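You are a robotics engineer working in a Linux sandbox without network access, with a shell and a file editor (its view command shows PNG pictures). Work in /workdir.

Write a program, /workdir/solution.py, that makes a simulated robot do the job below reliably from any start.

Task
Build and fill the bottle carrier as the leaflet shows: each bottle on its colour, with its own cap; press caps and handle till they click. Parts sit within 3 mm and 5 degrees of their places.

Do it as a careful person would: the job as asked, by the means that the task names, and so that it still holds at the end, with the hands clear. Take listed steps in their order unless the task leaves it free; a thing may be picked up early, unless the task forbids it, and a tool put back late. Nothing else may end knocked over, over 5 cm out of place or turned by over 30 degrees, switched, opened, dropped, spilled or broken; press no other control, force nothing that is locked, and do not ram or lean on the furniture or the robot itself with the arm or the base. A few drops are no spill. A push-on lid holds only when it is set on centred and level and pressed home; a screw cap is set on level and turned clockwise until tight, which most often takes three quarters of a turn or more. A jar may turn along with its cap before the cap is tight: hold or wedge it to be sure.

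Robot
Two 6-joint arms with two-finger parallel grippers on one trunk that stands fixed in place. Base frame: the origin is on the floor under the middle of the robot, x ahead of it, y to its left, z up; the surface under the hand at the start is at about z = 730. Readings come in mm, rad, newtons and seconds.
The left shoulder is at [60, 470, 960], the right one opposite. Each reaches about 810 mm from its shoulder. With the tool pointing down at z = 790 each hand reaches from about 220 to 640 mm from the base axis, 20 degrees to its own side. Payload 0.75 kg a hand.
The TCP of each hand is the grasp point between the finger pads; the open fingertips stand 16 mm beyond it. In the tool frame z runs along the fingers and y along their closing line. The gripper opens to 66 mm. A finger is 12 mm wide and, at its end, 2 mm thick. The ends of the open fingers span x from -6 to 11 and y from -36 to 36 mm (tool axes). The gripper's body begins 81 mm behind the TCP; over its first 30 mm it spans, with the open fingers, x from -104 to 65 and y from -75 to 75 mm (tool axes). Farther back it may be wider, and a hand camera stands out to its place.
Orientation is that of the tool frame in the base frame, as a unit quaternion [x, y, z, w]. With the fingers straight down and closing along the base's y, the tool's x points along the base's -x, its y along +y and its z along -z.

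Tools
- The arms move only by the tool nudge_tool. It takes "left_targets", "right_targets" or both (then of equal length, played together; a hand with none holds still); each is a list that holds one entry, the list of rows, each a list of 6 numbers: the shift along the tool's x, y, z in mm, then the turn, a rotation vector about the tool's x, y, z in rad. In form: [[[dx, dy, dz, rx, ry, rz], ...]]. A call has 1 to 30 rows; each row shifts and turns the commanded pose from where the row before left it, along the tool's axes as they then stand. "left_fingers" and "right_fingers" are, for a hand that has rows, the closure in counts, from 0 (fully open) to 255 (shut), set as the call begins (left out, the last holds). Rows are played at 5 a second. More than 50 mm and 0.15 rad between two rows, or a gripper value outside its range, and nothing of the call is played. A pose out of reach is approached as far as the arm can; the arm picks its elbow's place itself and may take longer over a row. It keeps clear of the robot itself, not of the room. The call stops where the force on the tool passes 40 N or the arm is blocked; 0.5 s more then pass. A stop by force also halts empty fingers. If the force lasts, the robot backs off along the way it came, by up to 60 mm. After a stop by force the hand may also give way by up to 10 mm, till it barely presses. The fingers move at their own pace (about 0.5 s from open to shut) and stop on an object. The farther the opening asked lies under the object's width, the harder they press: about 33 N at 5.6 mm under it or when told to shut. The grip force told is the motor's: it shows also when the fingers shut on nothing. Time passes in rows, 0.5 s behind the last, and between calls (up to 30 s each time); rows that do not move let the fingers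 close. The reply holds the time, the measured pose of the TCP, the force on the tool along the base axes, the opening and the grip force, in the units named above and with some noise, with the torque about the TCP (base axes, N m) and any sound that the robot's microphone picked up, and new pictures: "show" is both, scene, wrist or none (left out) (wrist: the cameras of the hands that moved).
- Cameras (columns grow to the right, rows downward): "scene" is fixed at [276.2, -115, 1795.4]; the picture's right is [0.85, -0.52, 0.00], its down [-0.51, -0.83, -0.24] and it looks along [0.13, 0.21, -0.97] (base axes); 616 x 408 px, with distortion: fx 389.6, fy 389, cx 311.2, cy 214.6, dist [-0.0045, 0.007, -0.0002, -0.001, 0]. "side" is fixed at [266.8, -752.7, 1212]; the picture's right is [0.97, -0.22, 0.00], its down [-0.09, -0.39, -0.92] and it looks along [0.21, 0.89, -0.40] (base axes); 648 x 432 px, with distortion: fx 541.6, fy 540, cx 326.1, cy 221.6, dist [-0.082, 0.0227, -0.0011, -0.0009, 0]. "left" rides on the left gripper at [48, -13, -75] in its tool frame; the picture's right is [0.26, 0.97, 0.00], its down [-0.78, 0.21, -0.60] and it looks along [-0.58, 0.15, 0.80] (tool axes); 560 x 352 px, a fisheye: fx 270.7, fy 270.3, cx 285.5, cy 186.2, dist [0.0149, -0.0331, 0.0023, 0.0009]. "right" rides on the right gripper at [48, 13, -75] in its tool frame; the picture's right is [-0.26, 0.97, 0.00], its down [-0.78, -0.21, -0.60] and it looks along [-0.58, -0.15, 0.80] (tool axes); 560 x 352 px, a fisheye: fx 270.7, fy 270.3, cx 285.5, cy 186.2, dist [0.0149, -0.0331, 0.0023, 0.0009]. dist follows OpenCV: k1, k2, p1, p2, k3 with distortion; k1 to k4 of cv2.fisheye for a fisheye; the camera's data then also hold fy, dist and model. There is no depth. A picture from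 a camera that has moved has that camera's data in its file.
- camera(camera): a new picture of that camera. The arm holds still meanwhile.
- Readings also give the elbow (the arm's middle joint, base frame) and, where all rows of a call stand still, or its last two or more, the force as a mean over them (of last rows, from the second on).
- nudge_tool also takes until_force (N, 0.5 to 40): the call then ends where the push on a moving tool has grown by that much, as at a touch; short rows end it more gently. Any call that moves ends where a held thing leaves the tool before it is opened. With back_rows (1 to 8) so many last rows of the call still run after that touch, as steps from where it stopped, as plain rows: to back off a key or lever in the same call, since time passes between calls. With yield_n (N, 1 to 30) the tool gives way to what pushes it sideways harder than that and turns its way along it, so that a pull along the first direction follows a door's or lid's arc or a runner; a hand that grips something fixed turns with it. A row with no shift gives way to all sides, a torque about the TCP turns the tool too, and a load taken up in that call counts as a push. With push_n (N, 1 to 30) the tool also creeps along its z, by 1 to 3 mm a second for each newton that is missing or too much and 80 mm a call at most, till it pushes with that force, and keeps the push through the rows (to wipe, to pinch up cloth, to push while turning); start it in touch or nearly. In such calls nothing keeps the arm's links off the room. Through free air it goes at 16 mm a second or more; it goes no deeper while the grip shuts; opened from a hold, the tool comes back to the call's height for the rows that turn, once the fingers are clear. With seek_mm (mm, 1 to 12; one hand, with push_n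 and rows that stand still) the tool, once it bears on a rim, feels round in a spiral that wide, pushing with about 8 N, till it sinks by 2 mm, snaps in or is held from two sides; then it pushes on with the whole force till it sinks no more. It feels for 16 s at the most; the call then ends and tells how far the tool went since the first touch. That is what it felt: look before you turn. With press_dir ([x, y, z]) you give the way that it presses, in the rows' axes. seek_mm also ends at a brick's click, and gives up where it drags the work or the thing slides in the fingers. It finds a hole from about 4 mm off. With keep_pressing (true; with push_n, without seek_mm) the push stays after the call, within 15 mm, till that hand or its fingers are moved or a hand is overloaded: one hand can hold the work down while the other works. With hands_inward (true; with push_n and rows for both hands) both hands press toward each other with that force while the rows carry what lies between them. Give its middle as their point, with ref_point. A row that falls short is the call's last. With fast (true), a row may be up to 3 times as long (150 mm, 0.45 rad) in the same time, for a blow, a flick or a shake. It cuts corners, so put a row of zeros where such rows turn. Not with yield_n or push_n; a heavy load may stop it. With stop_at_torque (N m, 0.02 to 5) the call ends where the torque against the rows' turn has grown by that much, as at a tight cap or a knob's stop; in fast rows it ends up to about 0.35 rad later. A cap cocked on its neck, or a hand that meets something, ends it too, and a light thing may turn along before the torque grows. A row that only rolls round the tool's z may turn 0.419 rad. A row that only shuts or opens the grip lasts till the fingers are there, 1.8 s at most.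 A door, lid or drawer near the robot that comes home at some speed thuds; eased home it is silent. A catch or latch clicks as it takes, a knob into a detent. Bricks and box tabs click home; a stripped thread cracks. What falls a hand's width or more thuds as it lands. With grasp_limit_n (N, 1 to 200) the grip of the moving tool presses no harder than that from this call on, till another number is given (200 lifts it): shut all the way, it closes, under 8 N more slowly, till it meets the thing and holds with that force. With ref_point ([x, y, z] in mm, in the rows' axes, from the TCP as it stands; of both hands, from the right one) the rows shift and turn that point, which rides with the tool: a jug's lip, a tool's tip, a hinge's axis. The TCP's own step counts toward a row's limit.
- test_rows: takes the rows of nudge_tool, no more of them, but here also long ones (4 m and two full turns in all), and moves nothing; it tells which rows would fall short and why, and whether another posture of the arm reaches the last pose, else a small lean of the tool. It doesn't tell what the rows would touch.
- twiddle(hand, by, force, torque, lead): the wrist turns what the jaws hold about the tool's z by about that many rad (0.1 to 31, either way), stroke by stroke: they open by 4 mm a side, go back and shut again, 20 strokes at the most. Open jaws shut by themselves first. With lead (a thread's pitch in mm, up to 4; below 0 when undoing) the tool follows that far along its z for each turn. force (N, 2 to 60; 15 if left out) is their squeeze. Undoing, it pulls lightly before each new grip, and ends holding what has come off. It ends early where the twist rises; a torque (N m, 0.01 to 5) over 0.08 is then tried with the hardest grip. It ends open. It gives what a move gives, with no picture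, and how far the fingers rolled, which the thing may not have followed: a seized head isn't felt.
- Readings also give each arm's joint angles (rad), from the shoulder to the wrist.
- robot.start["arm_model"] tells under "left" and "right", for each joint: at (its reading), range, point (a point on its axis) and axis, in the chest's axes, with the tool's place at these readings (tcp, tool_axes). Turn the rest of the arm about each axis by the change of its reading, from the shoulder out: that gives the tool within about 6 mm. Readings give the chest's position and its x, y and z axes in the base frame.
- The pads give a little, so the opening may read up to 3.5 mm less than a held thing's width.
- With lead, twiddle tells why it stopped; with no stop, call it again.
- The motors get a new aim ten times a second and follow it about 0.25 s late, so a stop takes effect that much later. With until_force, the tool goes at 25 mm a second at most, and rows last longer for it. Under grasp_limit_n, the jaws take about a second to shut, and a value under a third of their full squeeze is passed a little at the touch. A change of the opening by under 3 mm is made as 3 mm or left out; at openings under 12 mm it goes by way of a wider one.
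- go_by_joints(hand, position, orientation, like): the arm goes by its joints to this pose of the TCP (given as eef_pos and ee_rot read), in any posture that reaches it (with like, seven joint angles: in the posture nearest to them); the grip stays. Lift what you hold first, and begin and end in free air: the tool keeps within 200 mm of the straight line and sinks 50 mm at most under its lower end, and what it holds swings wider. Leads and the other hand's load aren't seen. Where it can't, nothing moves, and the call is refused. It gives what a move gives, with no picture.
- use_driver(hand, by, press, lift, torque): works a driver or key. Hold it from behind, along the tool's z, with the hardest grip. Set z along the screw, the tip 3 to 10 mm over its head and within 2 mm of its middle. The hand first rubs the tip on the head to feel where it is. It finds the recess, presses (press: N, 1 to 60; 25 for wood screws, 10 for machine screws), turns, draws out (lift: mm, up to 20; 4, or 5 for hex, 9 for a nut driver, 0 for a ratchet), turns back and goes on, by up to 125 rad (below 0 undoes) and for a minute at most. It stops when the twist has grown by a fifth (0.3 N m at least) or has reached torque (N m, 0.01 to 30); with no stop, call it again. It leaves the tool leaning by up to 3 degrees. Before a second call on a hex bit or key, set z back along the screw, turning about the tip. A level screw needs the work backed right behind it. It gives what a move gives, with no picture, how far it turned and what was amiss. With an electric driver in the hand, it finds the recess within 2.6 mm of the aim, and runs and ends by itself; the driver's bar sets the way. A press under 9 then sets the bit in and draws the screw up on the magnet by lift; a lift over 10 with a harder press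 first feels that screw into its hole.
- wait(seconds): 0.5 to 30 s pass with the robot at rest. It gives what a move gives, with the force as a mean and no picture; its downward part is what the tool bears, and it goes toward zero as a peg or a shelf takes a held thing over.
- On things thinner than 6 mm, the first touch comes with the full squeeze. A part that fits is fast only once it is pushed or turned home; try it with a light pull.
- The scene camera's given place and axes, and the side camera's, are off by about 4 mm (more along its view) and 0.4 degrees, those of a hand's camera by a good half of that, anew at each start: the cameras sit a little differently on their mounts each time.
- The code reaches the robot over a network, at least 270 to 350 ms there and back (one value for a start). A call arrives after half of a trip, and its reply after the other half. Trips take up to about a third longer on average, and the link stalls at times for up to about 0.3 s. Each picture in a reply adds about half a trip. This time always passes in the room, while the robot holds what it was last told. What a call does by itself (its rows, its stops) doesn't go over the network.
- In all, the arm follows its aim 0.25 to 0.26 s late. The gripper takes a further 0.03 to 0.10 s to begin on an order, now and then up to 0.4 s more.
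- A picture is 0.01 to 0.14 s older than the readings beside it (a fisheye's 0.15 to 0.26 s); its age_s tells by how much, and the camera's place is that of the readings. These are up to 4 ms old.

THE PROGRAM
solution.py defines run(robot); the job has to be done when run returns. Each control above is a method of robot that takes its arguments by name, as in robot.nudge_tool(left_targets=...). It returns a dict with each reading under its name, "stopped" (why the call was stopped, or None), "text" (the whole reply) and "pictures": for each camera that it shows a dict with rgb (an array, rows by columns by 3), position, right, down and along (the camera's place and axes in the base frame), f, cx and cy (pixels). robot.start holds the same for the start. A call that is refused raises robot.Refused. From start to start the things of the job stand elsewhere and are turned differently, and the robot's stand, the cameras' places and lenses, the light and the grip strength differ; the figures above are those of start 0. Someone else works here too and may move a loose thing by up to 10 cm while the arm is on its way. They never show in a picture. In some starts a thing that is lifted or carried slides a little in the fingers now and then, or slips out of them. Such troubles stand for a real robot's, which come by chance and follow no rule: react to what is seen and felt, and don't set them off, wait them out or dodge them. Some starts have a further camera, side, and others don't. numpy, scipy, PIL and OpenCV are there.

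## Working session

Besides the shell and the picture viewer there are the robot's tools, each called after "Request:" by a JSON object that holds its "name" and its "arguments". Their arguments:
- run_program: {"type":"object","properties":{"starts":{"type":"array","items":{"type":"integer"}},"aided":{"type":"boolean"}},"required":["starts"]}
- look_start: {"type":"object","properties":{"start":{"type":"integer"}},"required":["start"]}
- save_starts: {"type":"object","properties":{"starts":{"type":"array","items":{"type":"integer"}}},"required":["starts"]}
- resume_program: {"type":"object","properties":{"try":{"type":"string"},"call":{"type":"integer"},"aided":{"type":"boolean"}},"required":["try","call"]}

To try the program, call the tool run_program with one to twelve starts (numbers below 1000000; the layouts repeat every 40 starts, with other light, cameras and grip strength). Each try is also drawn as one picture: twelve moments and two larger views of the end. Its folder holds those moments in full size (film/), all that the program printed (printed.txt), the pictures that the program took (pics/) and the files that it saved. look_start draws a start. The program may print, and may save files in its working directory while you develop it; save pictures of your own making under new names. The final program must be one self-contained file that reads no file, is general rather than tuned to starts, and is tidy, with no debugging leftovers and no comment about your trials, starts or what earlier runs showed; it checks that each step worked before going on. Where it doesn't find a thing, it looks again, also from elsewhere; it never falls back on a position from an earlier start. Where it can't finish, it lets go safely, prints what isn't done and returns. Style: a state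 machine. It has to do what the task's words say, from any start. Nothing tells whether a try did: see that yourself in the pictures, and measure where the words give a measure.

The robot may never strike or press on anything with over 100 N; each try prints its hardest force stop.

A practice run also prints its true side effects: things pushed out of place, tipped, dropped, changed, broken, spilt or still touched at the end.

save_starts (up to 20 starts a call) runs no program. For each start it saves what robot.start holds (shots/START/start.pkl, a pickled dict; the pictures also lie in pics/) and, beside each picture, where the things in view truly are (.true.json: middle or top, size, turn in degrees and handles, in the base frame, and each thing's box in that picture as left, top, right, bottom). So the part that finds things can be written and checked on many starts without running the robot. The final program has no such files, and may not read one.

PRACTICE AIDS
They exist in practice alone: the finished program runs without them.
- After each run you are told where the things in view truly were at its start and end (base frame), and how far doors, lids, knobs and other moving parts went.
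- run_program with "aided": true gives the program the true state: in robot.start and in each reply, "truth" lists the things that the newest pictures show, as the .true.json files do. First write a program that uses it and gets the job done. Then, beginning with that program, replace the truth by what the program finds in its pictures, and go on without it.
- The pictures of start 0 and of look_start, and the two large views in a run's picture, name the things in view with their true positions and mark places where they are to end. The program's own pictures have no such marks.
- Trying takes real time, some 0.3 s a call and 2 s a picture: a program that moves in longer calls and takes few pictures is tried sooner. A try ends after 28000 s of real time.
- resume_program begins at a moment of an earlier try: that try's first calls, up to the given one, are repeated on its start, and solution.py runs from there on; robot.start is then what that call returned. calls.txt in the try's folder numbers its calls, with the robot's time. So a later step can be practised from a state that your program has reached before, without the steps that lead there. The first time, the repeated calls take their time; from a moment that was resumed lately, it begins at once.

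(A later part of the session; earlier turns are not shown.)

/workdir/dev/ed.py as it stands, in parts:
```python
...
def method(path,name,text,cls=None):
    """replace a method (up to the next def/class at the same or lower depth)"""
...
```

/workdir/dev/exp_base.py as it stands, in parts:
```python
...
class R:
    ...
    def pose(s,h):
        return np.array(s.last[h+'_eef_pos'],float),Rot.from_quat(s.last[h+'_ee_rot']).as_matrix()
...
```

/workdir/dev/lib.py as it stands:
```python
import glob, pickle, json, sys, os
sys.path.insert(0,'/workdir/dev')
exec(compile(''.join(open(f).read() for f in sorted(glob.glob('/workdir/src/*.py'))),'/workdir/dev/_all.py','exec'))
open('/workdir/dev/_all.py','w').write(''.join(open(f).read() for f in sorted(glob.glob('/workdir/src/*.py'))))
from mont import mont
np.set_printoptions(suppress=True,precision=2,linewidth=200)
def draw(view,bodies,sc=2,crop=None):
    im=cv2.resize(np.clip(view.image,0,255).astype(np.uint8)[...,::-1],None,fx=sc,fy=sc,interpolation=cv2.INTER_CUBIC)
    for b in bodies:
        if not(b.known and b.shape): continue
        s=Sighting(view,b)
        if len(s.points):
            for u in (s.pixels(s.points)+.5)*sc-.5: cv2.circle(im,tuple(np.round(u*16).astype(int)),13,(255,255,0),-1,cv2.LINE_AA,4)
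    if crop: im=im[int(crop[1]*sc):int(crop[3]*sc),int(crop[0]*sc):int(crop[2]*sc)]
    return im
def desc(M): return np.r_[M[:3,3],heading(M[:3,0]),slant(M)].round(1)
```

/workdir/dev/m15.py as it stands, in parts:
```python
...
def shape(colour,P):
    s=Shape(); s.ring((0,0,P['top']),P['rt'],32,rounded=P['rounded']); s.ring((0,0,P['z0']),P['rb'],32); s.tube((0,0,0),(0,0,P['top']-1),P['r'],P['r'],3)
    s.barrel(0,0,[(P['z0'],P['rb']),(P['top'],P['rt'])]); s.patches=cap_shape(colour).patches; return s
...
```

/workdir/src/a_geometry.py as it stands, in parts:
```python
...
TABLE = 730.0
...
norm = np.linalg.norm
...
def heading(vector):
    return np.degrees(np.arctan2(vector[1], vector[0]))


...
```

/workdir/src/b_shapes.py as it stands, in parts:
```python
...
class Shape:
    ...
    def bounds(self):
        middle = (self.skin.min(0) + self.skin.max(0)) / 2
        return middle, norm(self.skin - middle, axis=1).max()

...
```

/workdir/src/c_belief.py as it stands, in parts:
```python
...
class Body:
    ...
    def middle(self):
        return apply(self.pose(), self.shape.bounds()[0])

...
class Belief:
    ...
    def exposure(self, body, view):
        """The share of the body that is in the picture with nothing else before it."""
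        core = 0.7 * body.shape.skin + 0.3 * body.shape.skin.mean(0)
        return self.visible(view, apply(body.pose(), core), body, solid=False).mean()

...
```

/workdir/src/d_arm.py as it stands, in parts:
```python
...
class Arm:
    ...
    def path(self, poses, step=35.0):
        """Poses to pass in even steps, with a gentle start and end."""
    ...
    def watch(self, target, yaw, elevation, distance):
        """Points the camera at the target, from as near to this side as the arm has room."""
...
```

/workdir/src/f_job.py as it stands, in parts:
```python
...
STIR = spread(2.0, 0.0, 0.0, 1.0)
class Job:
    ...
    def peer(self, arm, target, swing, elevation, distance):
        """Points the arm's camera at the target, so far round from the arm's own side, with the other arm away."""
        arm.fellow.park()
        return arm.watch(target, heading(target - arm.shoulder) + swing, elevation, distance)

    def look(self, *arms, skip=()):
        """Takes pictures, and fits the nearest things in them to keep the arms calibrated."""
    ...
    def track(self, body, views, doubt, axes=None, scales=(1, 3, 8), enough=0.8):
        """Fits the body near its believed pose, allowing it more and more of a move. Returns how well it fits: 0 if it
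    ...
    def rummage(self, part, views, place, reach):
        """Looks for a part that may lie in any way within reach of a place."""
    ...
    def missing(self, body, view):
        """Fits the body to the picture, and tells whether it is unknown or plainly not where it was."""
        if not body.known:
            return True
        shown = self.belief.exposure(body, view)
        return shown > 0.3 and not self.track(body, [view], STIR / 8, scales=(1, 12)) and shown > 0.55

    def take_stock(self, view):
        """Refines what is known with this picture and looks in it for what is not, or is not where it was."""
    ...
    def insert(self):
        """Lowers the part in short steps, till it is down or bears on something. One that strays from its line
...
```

```bash
cd /workdir; cat dev/wrap.py dev/build.sh dev/ed.py dev/st.sh dev/sum.sh dev/sum2.sh dev/log.sh dev/brief.sh dev/ov.sh; du -sh runs; df -h . | tail -1
```

```text
# ======== practice wrapper (not part of the final program)
import pickle, sys, os, time, io, traceback
np.set_printoptions(suppress=True,precision=1,linewidth=200)
RESUME=None; UNTIL=None; EXP=None; DROP=None
#OPTIONS
class Proxy:
    def __init__(s,robot):
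        s.r=robot; s.start=robot.start; s.Refused=robot.Refused; s.log=[('start',{},robot.start)]; s.n=0; s.t=0
    def __getattr__(s,name):
        def f(**k):
            s.n+=1
            try: r=getattr(s.r,name)(**k)
            except s.Refused as e: print('   REFUSED',name,e); s.log.append((name,k,e)); raise
            s.log.append((name,k,r)); s.t=r.get('time_s',s.t); s.last=r
            x=[l for l in r['text'].split('\n') if l and not l.startswith(('left_','right_','chest','time_s','left j','right j','stops so far'))] if name!='camera' else ''
            if x: print('   TXT',s.n,x)
            return r
        return f
def _d(M): return np.r_[M[:3,3],heading(M[:3,0]),slant(M)]
def _e(M): return unscrew(M)*[1,1,1,57.3,57.3,57.3]
PX=None; VIEWS=[]
_obs=Belief.observe
def _observe(self,body,views,least=0.45):
    b=body.pose().copy(); q=_obs(self,body,views,least)
    if q is not None: print(f'      obs {body.name} {"+".join(v.tag for v in views)} q={q:.2f}{"" if q>=least else " REJ"}',_e(inv(b)@body.pose()) if q>=least else '')
    return q
Belief.observe=_observe
def _flush():
    os.makedirs('ov',exist_ok=True)
    while VIEWS:
        v=VIEWS.pop(); im=cv2.resize(np.clip(v.image,0,255).astype(np.uint8)[...,::-1],None,fx=1.5,fy=1.5,interpolation=cv2.INTER_CUBIC)
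        for b in v.camera.belief.solids():
            if b.name in('room','forearm'): continue
            s=Sighting(v,b)
            if len(s.points):
                for u in (s.pixels(s.points)+.5)*1.5-.5: cv2.circle(im,tuple(np.round(u*16).astype(int)),11,(255,255,0),-1,cv2.LINE_AA,4)
        cv2.imwrite(f'ov/{v.tag}.jpg',im,[1,88])
_vi=View.__init__
def _vinit(self,p,c):
    _vi(self,p,c); self.tag=f'{PX.n:04d}{c.name[0]}'
    if OVERLAY and PX.n: VIEWS.append(self)
View.__init__=_vinit
OVERLAY=globals().get('OVERLAY',True)
_pl=Arm.play
JOB=None; DROPPED=[]; RNG=None
def _play(self,rows,**o):
    _flush(); p=JOB and JOB.part
    if DROP and not o and JOB.state=='carry' and p.arm is self and p.held() and len(rows)>5 and p not in DROPPED:
        DROPPED.append(p)
        if DROP(p,RNG):
            k=int(RNG.integers(1,max(2,int(.7*len(rows))))); _pl(self,rows[:k]); print('EMULATED DROP',p.name,self.pose()[:3,3].round(),k,len(rows))
            _pl(self,rows[k:k+2],**{self.name+'_fingers':int(max(0,(66-p.width-8)/.259))}); _pl(self,[[0.]*6]*2); self.call('wait',seconds=1); _pl(self,[[0.]*6]*2,**{self.name+'_fingers':255})
            print('   TRUTH',[(t['name'],t['centre'],t.get('tilt')) for t in PX.last.get('truth') or [] if all(w in t['name'] for w in p.name.split())])
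            JOB.setbacks=0; self.anchor(); raise Setback('emulated slip')
    _pl(self,rows,**o)
    if o: print(f'   {PX.n} {self.name[0]} fingers',o.get(self.name+'_fingers'),'w',self.width,'F',PX.last[self.name+'_gripper_force'])
Arm.play=_play
_mv=Arm.drive
def _drive(self,*poses,**k):
    _flush(); _mv(self,*poses,**k); P=self.pose(); T=poses[-1]; held=[b for b in self.belief.bodies if b.parent is self.hand and isinstance(b,Part)]
    print(f'   {PX.n} {self.name[0]} t{PX.t:.0f} to',T[:3,3].round(),'err',self.miss(),f'{gap(P,T)[1]:.1f}d F',np.array(PX.last[self.name+'_force']).round(),k.get('push') or '',*[('part',b.error()[:3,3]) [1] for b in held if b.home.known and norm(b.error()[:2,3])<20])
Arm.drive=_drive
class _P(pickle.Pickler):
    def persistent_id(s,o):
        if isinstance(o,Proxy): return 'robot'
        if type(o).__name__=='method': return 'robot'
        if isinstance(o,type) and o.__name__ in globals() and globals()[o.__name__] is o: return 'class:'+o.__name__
class _U(pickle.Unpickler):
    def persistent_load(s,i): return PX if i=='robot' else globals()[i[6:]]
def _load(path):
    old,n=_U(open(path,'rb')).load(); job=Job(PX); PX.n=n
    keep=[i for i,b in enumerate(old.belief.bodies) if b.name!='scene']; ix=np.concatenate([np.arange(6*i,6*i+6) for i in keep]); old.belief.cov=old.belief.cov[np.ix_(ix,ix)]; old.belief.bodies=[old.belief.bodies[i] for i in keep]
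    m={id(a):b for a,b in zip(old.belief.bodies,job.belief.bodies)}; m.update({id(a):b for a,b in zip(old.arms,job.arms)})
    tr=lambda v: m.get(id(v),v)
    job.belief.cov=old.belief.cov; job.belief.random=old.belief.random
    for a,b in [*zip(old.belief.bodies,job.belief.bodies),*zip(old.arms,job.arms),(old,job)]:
        for k,v in vars(a).items():
            if k in('belief','robot','seat','holds','picks','origin','rim','eye','limbs','span','scene','hear') or k=='shape' or (k=='opening' and not isinstance(b,Arm)) or (a is old and isinstance(v,list) and k not in('log',)) : continue
            setattr(b,k,tr(v))
    for a in job.arms: a.hand.shape=gripper_shape(round(a.width*2)/2)
    return job
def run(robot):
    global PX,JOB,RNG
    real=sys.stdout; sys.stdout=open('out.txt','w',buffering=1); PX=Proxy(robot); t0=time.time(); job=None
    try:
        if RESUME:
            PX.start=pickle.load(open(os.path.dirname(RESUME)+'/start.pkl','rb')); job=_load(RESUME)
        else: job=Job(PX)
        JOB=job; RNG=np.random.default_rng(int(PX.start['pictures']['left']['rgb'].sum())+PX.n)
        os.makedirs('ck',exist_ok=True); pickle.dump(PX.start,open('ck/start.pkl','wb'))
        if EXP: EXP(job); job.state=None
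        while job.state:
            _flush(); name=job.part.name if job.part else ''
            print(f'== {PX.n} {job.state} {name} t={PX.t:.0f} real={time.time()-t0:.0f} cpu={time.process_time():.0f}')
            if UNTIL and eval(UNTIL): break
            _P(open(f'ck/{PX.n:04d}_{job.state}.pkl','wb')).dump((job,PX.n))
            if job.state=='check': p=job.part; print('CHECK',p.name,p.seated(),p.clicked,_e(p.error()),_e(p.home.error())[:3] if isinstance(p,Cap) else '')
            job.step()
        _flush()
    except Exception: traceback.print_exc(file=sys.stdout); traceback.print_exc(file=real)
    finally:
        pickle.dump(PX.log,open('log.pkl','wb'))
        if job:
            for b in job.belief.solids(): print('END',b.name,_d(b.pose()))
            for a in job.arms: print('END',a.name,np.degrees(a.linkage.local),a.linkage.parent.local[:3,3]-a.shoulder)
        sys.stdout=real
#!/bin/bash
# usage: dev/build.sh ["python options line"]
cd /workdir; cat src/*.py > solution.py; python - "$1" <<'PY'
import sys
open('solution.py','a').write(open('dev/wrap.py').read().replace('#OPTIONS',sys.argv[1] if len(sys.argv)>1 else ''))
PY
python -c "import ast;ast.parse(open('/workdir/solution.py').read())"
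def sub(path,pairs):
    s=open('/workdir/src/'+path).read()
    for a,b in pairs:
        assert s.count(a)==1,(path,a,s.count(a))
        s=s.replace(a,b)
    open('/workdir/src/'+path,'w').write(s)
def method(path,name,text,cls=None):
    """replace a method (up to the next def/class at the same or lower depth)"""
    import re
    s=open('/workdir/src/'+path).read(); o=s.index('class '+cls) if cls else 0
    a=s.index('    def '+name+'(',o); m=re.compile(r'\n(    def |    @|    # -|\nclass |\ndef )').search(s,a+5)
    b=m.start()+1 if m else len(s)
    tail='' if not m or not text else '\n' if not m[1].startswith('\n') else '\n'
    s=s[:a]+(text.strip('\n')+'\n' if text else '')+tail+s[b:]
    open('/workdir/src/'+path,'w').write(s)
#!/bin/bash
# dev/st.sh run [from]: states in one line, with setbacks
grep -v "^   [^T]\|^   TXT\|^END\|^CHECK\|^      " /workdir/runs/$1/out.txt | awk -v a=${2:-0} '/^== /{n=$2} n>=a' | awk '/^== /{ if($3~/grasp|locate|hand_over|put_down|abandon|finish|inspect/) printf "%s:%s %s; ",$2,$3,($4~/^t=/?"":substr($4,1,3)); next} {printf "<%s> ",substr($0,1,130)} END{print ""}' | sed 's/  */ /g'
#!/bin/bash
# dev/sum.sh run : states only, with setbacks and checks
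grep -v "^ \|^END" /workdir/runs/$1/out.txt | awk '/^== /{ if($3=="grasp"||$3=="recover"||$3=="locate"||$3=="inspect"||$3=="finish"||$3=="draw") printf "%s:%s ",$2,substr($3,1,4); last=$0; next} {print}END{print last}' | sed 's/  */ /g; s/\[ /[/g; s/ \]/]/g; s/-0\. /0 /g; s/CHECK //' | cut -c1-${2:-150}
#!/bin/bash
# only the irregular events of a run
/workdir/dev/sum.sh $1 ${2:-150} | grep -v "^[0-9:draw ]*:gras [a-z ]* True False \[[^]]*\] $" | grep -v "^[0-9]*:gras [a-z]* cap True False" | grep -v "^[a-z]* cap True True" 
#!/bin/bash
# dev/log.sh run from_call to_call : compact log
awk -v a=$2 -v b=$3 '/^== /{n=$2} /^   [0-9]+ /{n=$1} (n>=a&&n<=b&&!/^END/){print}' /workdir/runs/$1/out.txt | sed 's/  */ /g; s/\[ /[/g; s/ \]/]/g; s/-0\. /0 /g; s/-0\.\]/0]/g; s/0\. /0 /g' | cut -c1-170
#!/bin/bash
# dev/brief.sh run from to : moves and texts only, plus observations of the current part
/workdir/dev/log.sh $1 $2 $3 | awk '/^== /{k=($5 ~ /^t=/) ? $4 : $4" "$5; print $1,$2,$3,$4,$5; next} /^ obs /{ if (index($0,"obs " k)==0) next; if (prev==$2 $3 $4) next; prev=$2 $3 $4} {print}' | sed 's/ t[0-9]* to//; s/\. / /g; s/\.\]/]/g' | cut -c1-${4:-130}
#!/bin/bash
# ov.sh run from to [cols scale]
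cd /workdir/dev; f=$(ls ../runs/$1/ov/*.jpg | awk -F/ -v a=$2 -v b=$3 '{n=substr($NF,1,4)+0; if(n>=a&&n<=b)print}'); python mont.py /tmp/m.png ${4:-3} ${5:-0.62} $f
19G	runs
/dev/vda        252G   21G   61G  26% /
```

```bash
cd /workdir; cat dev/x_rum2.py; cat dev/fake.py; cat dev/t_fall.py; cat dev/ck.py; ls runs/030_start23; ls runs/030_start23/ov | head -3; du -sh runs/* | sort -h | tail -3
```

```text
from ck import *
import time
S=pickle.load(open(os.environ.get('SET','set.pkl'),'rb')); CC={}
LOG=[]
_bo=Job.best_of
def bo(self,body,poses,fit):
    def f(pose):
        Q.clear(); m=fit(pose); own=np.concatenate([k.own_points() for k in R.clues])
        LOG.append((m,Q[-1] or 0,len(own),own.mean() if len(own) else 0,R.plausible(body.pose()[None])[0],norm(body.middle()-c),slant(body.pose()))); return m
    return _bo(self,body,poses,f)
Job.best_of=bo
Q=[]; _o=Belief.observe
def ob(self,*a,**k): q=_o(self,*a,**k); Q.append(q); return q
Belief.observe=ob
_ri=Rummage.__init__
def ri(self,*a):
    global R; R=self; _ri(self,*a)
Rummage.__init__=ri
pairs=[]
for run in sorted({s[0] for s in S}):
    C=calls(run)
    for key in sorted({s[1] for s in S if s[0]==run}):
        ks=[k for k,s in enumerate(S) if s[0]==run and s[1]==key]
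        L=[k for k in ks if C[S[k][2]][1]['camera']=='left']; Rr=[k for k in ks if k not in L]
        pairs+=[(l,r) for l in L[:2] for r in Rr[:2]]
for k,(l,r) in list(enumerate(pairs))[eval(sys.argv[1])]:
    run,n0,n,name,c,tilt,d=S[r]
    if run not in CC: CC={run:calls(run)}
    j=renew(ckload(f'{run}/ck/{n0:04d}_locate.pkl')); p=j.part; vs=[pic_view(j,CC[run],S[i][2]) for i in (r,l)]
    for a in j.arms: a.hand.shape=gripper_shape(66.)
    for v in vs: j.belief.observe(j.carrier,[v],.7)
    t=time.time(); LOG.clear()
    ok=j.rummage(p,vs,c+np.random.default_rng(k).uniform(-1,1,3)*60,240)
    LOG.sort(key=lambda r:(-r[0],-r[1]))
    print(k,run[-2:],n,S[l][2],name,tilt,d,S[l][6],f'{time.time()-t:.0f}s','NONE' if not ok else 'GOOD' if norm(p.middle()-c)<25 else 'FALSE',' | '.join(f'm{m:.1f} q{q:.2f} n{n} f{f:.1f} p{int(pl)} d{e:.0f} s{s:.0f}' for m,q,n,f,pl,e,s in LOG[:2]))
    cv2.imwrite(f'/tmp/k{k:02d}.png',np.vstack([draw(v,[p],1.) for v in vs]))
"""Offline smoke test: kinematic robot with perfect truth, no pictures."""
from lib import *
import time
from geo import truth
def make(s):
    st=pickle.load(open(f'/workdir/shots/{s}/start.pkl','rb'))
    class Rb:
        start=st; Refused=KeyError
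    job=Job(Rb); t=truth(s); g=lambda n:[x for x in t if n in x['name']]
    c=g('base')[0]; job.carrier.local=shift(*c['centre'][:2],730)@turn('z',c['yaw'])@shift(0,4.5)
    L=g('long')[0]; job.kit.local=shift(*L['centre'][:2],730)@turn('z',L['yaw'])
    for p,xy in zip((*job.boards,job.handle),((0,0),(-45,-55),(-45,-110),(78,-85),(0,54.5))): p.parent=job.kit; p.local=shift(*xy,6)
    for b,cp,col in zip(job.bottles,job.caps,COLOURS):
        b.local=shift(*g(col+' juice bottle')[0]['centre'][:2],736); x=g(col+' juice cap')
        cp.local=shift(*x[0]['centre'][:2],x[0]['centre'][2]-8) if x else shift(330,260,730)
    d=job.bottles[1].local[:3,3]-job.bottles[3].local[:3,3]; job.tray.local=job.bottles[5].local@turn('z',heading(d)-90)@shift(-93,0,-6)
    for a in job.arms:
        def drive(*poses,a=a,step=8,push=0):
            for p in a.path([a.aim,*poses],step):
                if not np.isfinite(a.strain(p)) and job.state!='wake': job.warn.append((job.state,job.part and job.part.name,a.name,np.degrees(a.joints(p)).round().tolist())); break
            a.linkage.angles=a.joints(poses[-1]); a.aim=poses[-1]; a.force=0; job.hear('snap' if push>=12 else ''); job.n+=1
        def fingers(w,a=a):
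            a.width=w if w else (job.part.width if job.part else WALL); a.hand.shape=gripper_shape(a.width); a.opening=w
        a.drive=drive; a.fingers=fingers; a.anchor=lambda:None; a.view=lambda a=a:a.eye
    job.belief.observe=lambda *a,**k:1.; job.take_stock=lambda v:None; job.search=lambda *a:True; job.warn=[]; job.n=0
    return job
if __name__=='__main__':
  for s in eval(sys.argv[1]):
    job=make(s); t=time.time(); out=[]; so=sys.stdout
    while job.state:
        st=job.state
        if st=='check': job.part.local=job.part.goal.copy()
        job.step()
        if st=='draw': out.append(str(desc(job.carrier.pose())[[0,1,3]].round()))
        if st=='choose' and job.state=='grasp': out.append(f"{job.part.name[:2]}{job.part.arm.name[0].upper()}{180-slant(job.part.hold):.0f}/{job.plan_grasp(job.part):.0f}")
    print(s,f'{time.time()-t:.0f}s',' '.join(out),job.warn[:3])
"""kinematic test of picks and hand-overs"""
from fake import *
s=int(sys.argv[1]); rng=np.random.default_rng(s)
job=make(s)
job.rummage=lambda *a:True
Cap.mistaken=lambda s,v:False
todo={'long divider':0,'short divider':0,'name plate':0,'bottle':1,'cap':None,'handle':0}
out=[]; t=time.time()
while job.state:
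    st=job.state
    if st=='check': job.part.local=job.part.goal.copy()
    if st=='carry' and not job.part.fallen:
        p=job.part; key=next((k for k in todo if k in p.name))
        if key in('cap','bottle') and rng.random()<.5: pass
        else:
            if key=='cap': rest=[turn('x',180),turn('y',90)][rng.integers(2)]
            else: rest=p.rests[todo[key]][0]
            for _ in range(200):
                P=shift(rng.uniform(250,600),rng.uniform(-350,400))@turn('z',rng.uniform(0,360))@rest
                P=shift(z=TABLE-apply(P,p.shape.skin)[:,2].min())@P
                if job.belief.clearance([(p.shape,np.eye(4))],[P@shift(0,0,0)],(p,job.room,*job.left.limbs,*job.right.limbs))[0]>15 and apply(P,p.shape.skin)[:,0].min()>195: break
            p.parent=None; p.local=P; p.fallen=True; job.state='choose'; out.append(f'\n  drop {p.name} {p.middle().round()} sl{slant(P):.0f}')
            for a in job.arms:
                def fingers(w,a=a):
                    a.width=w if w else (job.part.width if a is job.part.arm else job.part.girth); a.hand.shape=gripper_shape(a.width); a.opening=w
                a.fingers=fingers
            continue
    t0=time.time(); job.step()
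    if st=='choose' and job.state=='grasp' and job.part.fallen: out.append(f"{job.part.arm.name[0].upper()} pass={job.part.passing} w{job.part.width:.0f} tilt{180-slant(job.part.pose()@job.part.hold):.0f} {time.time()-t0:.0f}s")
    if st=='hand_over': out.append(f'HO->{job.state} {job.part.middle().round()} {time.time()-t0:.0f}s')
print(s,f'{time.time()-t:.0f}s',' '.join(out),job.warn[:5])
"""load a checkpoint offline"""
from lib import *
import __main__
def ckload(path):
    st=pickle.load(open(os.path.dirname(path)+'/start.pkl','rb'))
    class Rb: start=st; Refused=KeyError
    import lib
    class U(pickle.Unpickler):
        def persistent_load(s,i): return Rb if i=='robot' else getattr(lib,i[6:])
    return U(open(path,'rb')).load()[0]
def calls(run):
    """{call number: (name,args,reply)}"""
    L=pickle.load(open(run+'/log.pkl','rb')); first=int([l for l in open(run+'/out.txt') if l.startswith('==')][0].split()[1])
    return {first+i:x for i,x in enumerate(L) if i}
def pic_view(job,C,n,mounts={}):
    name=C[n][1]['camera']; a=getattr(job,name); p=C[n][2]['pictures'][name]; st=job.robot.start
    m=inv(shift(*a.shoulder)@a.reading(st))@camera_pose(st['pictures'][name])
    a.linkage.angles=a.linkage.solve(shift(*-a.shoulder)@camera_pose(p)@inv(m))
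    return View(p,a.camera)
def fresh(j):
    """today's shapes for an old checkpoint"""
    n=Job(j.robot)
    for a,b in zip(j.belief.bodies,n.belief.bodies):
        if 'hand' in a.name.split(): a.shape=gripper_shape(round(getattr(j,a.name.split()[0]).width*2)/2)
        else: a.shape=b.shape
    return j

SKIP=('belief','robot','seat','holds','picks','rim','eye','limbs','span','scene','hear','shape','origin')
def renew(old):
    job=Job(old.robot); m={id(a):b for a,b in zip(old.belief.bodies,job.belief.bodies)}; m.update({id(a):b for a,b in zip(old.arms,job.arms)})
    job.belief.cov=old.belief.cov
    for a,b in [*zip(old.belief.bodies,job.belief.bodies),*zip(old.arms,job.arms),(old,job)]:
        for k,v in vars(a).items():
            if k in SKIP or (a is old and isinstance(v,list)) or (k=='opening' and not isinstance(b,Arm)): continue
            setattr(b,k,m.get(id(v),v))
    for a in job.arms: a.hand.shape=gripper_shape(round(a.width*2)/2)
    return job
calls.txt
ck
film.png
out.txt
ov
printed.txt
solution.py
0005l.jpg
0011r.jpg
0013l.jpg
1.1G	runs/026_start1
1.1G	runs/026_start4
1.5G	runs/026_start3
```

```bash
cd /workdir/dev; cat > /tmp/e.py <<'EOF'
import sys; sys.path.insert(0,'/workdir/dev')
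from ed import *
method('f_job.py','examine','''
    def look_over(self, part, target, swing, distance):
        """Pictures of the place where a part may be, from both sides as far as the arms reach."""
        near, far = sorted(self.arms, key=lambda arm: norm(target - arm.shoulder))
        arms = [near] if self.peer(near, target, swing, 60, distance) else []
        if any(far.watch(target, heading(target - far.shoulder), 50, distance + extra) for extra in (40, 160)):
            arms.append(far)
        return self.look(*arms, skip=[part])

    def examine(self, part):
        """Whether a part that was found from afar also shows from near by: first afresh, then from other sides."""
        target, hits = part.middle(), 0
        for swing in (0, 55, -55):
            if hits < 2 and (views := self.look_over(part, target, swing, 160 + part.shape.bounds()[1])):
                hits += (self.track(part, views, part.shake) or 0) > 0.7 if hits else self.rummage(part, views, target, 40)
        if hits < 2:
            part.local = None
        return part.known
''')
method('f_job.py','locate','''
    def locate(self):
        """Looks for a part that is not where it should be, first round that place and then everywhere. One that has
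        fallen may have upset others."""
        part = self.part
        places = [part.middle()[:2]] if part.known else [part.arm.pose()[:2, 3]] if part.arm else []
        places += [(500, 300), (330, 20), (500, -250), (330, 450), (580, -20), (330, -400)]
        for place, swing in product(places, (0, 50, -50)):
            target = np.array([*place, TABLE + 20])
            if not (views := self.look_over(part, target, swing, 330)):
                continue
            for view in views:
                self.take_stock(view)
            shown = [view for view in views if part.known and self.belief.exposure(part, view) > 0.4]
            there = shown and (self.track(part, shown, STIR / 4, scales=(1,)) or 0) > 0.7 * part.fallen
            if there or self.rummage(part, views, target, 240):
                for other in self.parts:
                    if part.fallen and other.known and not other.done and any(self.missing(other, v) for v in views):
                        self.rummage(other, views, other.middle(), 140)
                if there or self.examine(part):
                    return "choose"
        return "abandon"
''')
EOF
python /tmp/e.py; export OMP_NUM_THREADS=1; timeout 500 python fake.py "[7]"; cd ..; dev/build.sh; grep -n "rummage(" src/f_job.py
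```

```text
The carrier is built and filled.
7 21s [306.  24. -90.] [306.  24. -90.] loR48/2 shR10/10 shR0/10 naR0/6 grL22/9 puL14/6 orL8/6 yeL14/6 reL0/7 blL0/7 reL0/4 orL0/4 yeL12/4 blL0/4 puL6/4 grL0/2 haR20/30 []
137:    def rummage(self, part, views, place, reach):
166:                hits += (self.track(part, views, part.shake) or 0) > 0.7 if hits else self.rummage(part, views, target, 40)
744:            if there or self.rummage(part, views, target, 240):
747:                        self.rummage(other, views, other.middle(), 140)
```

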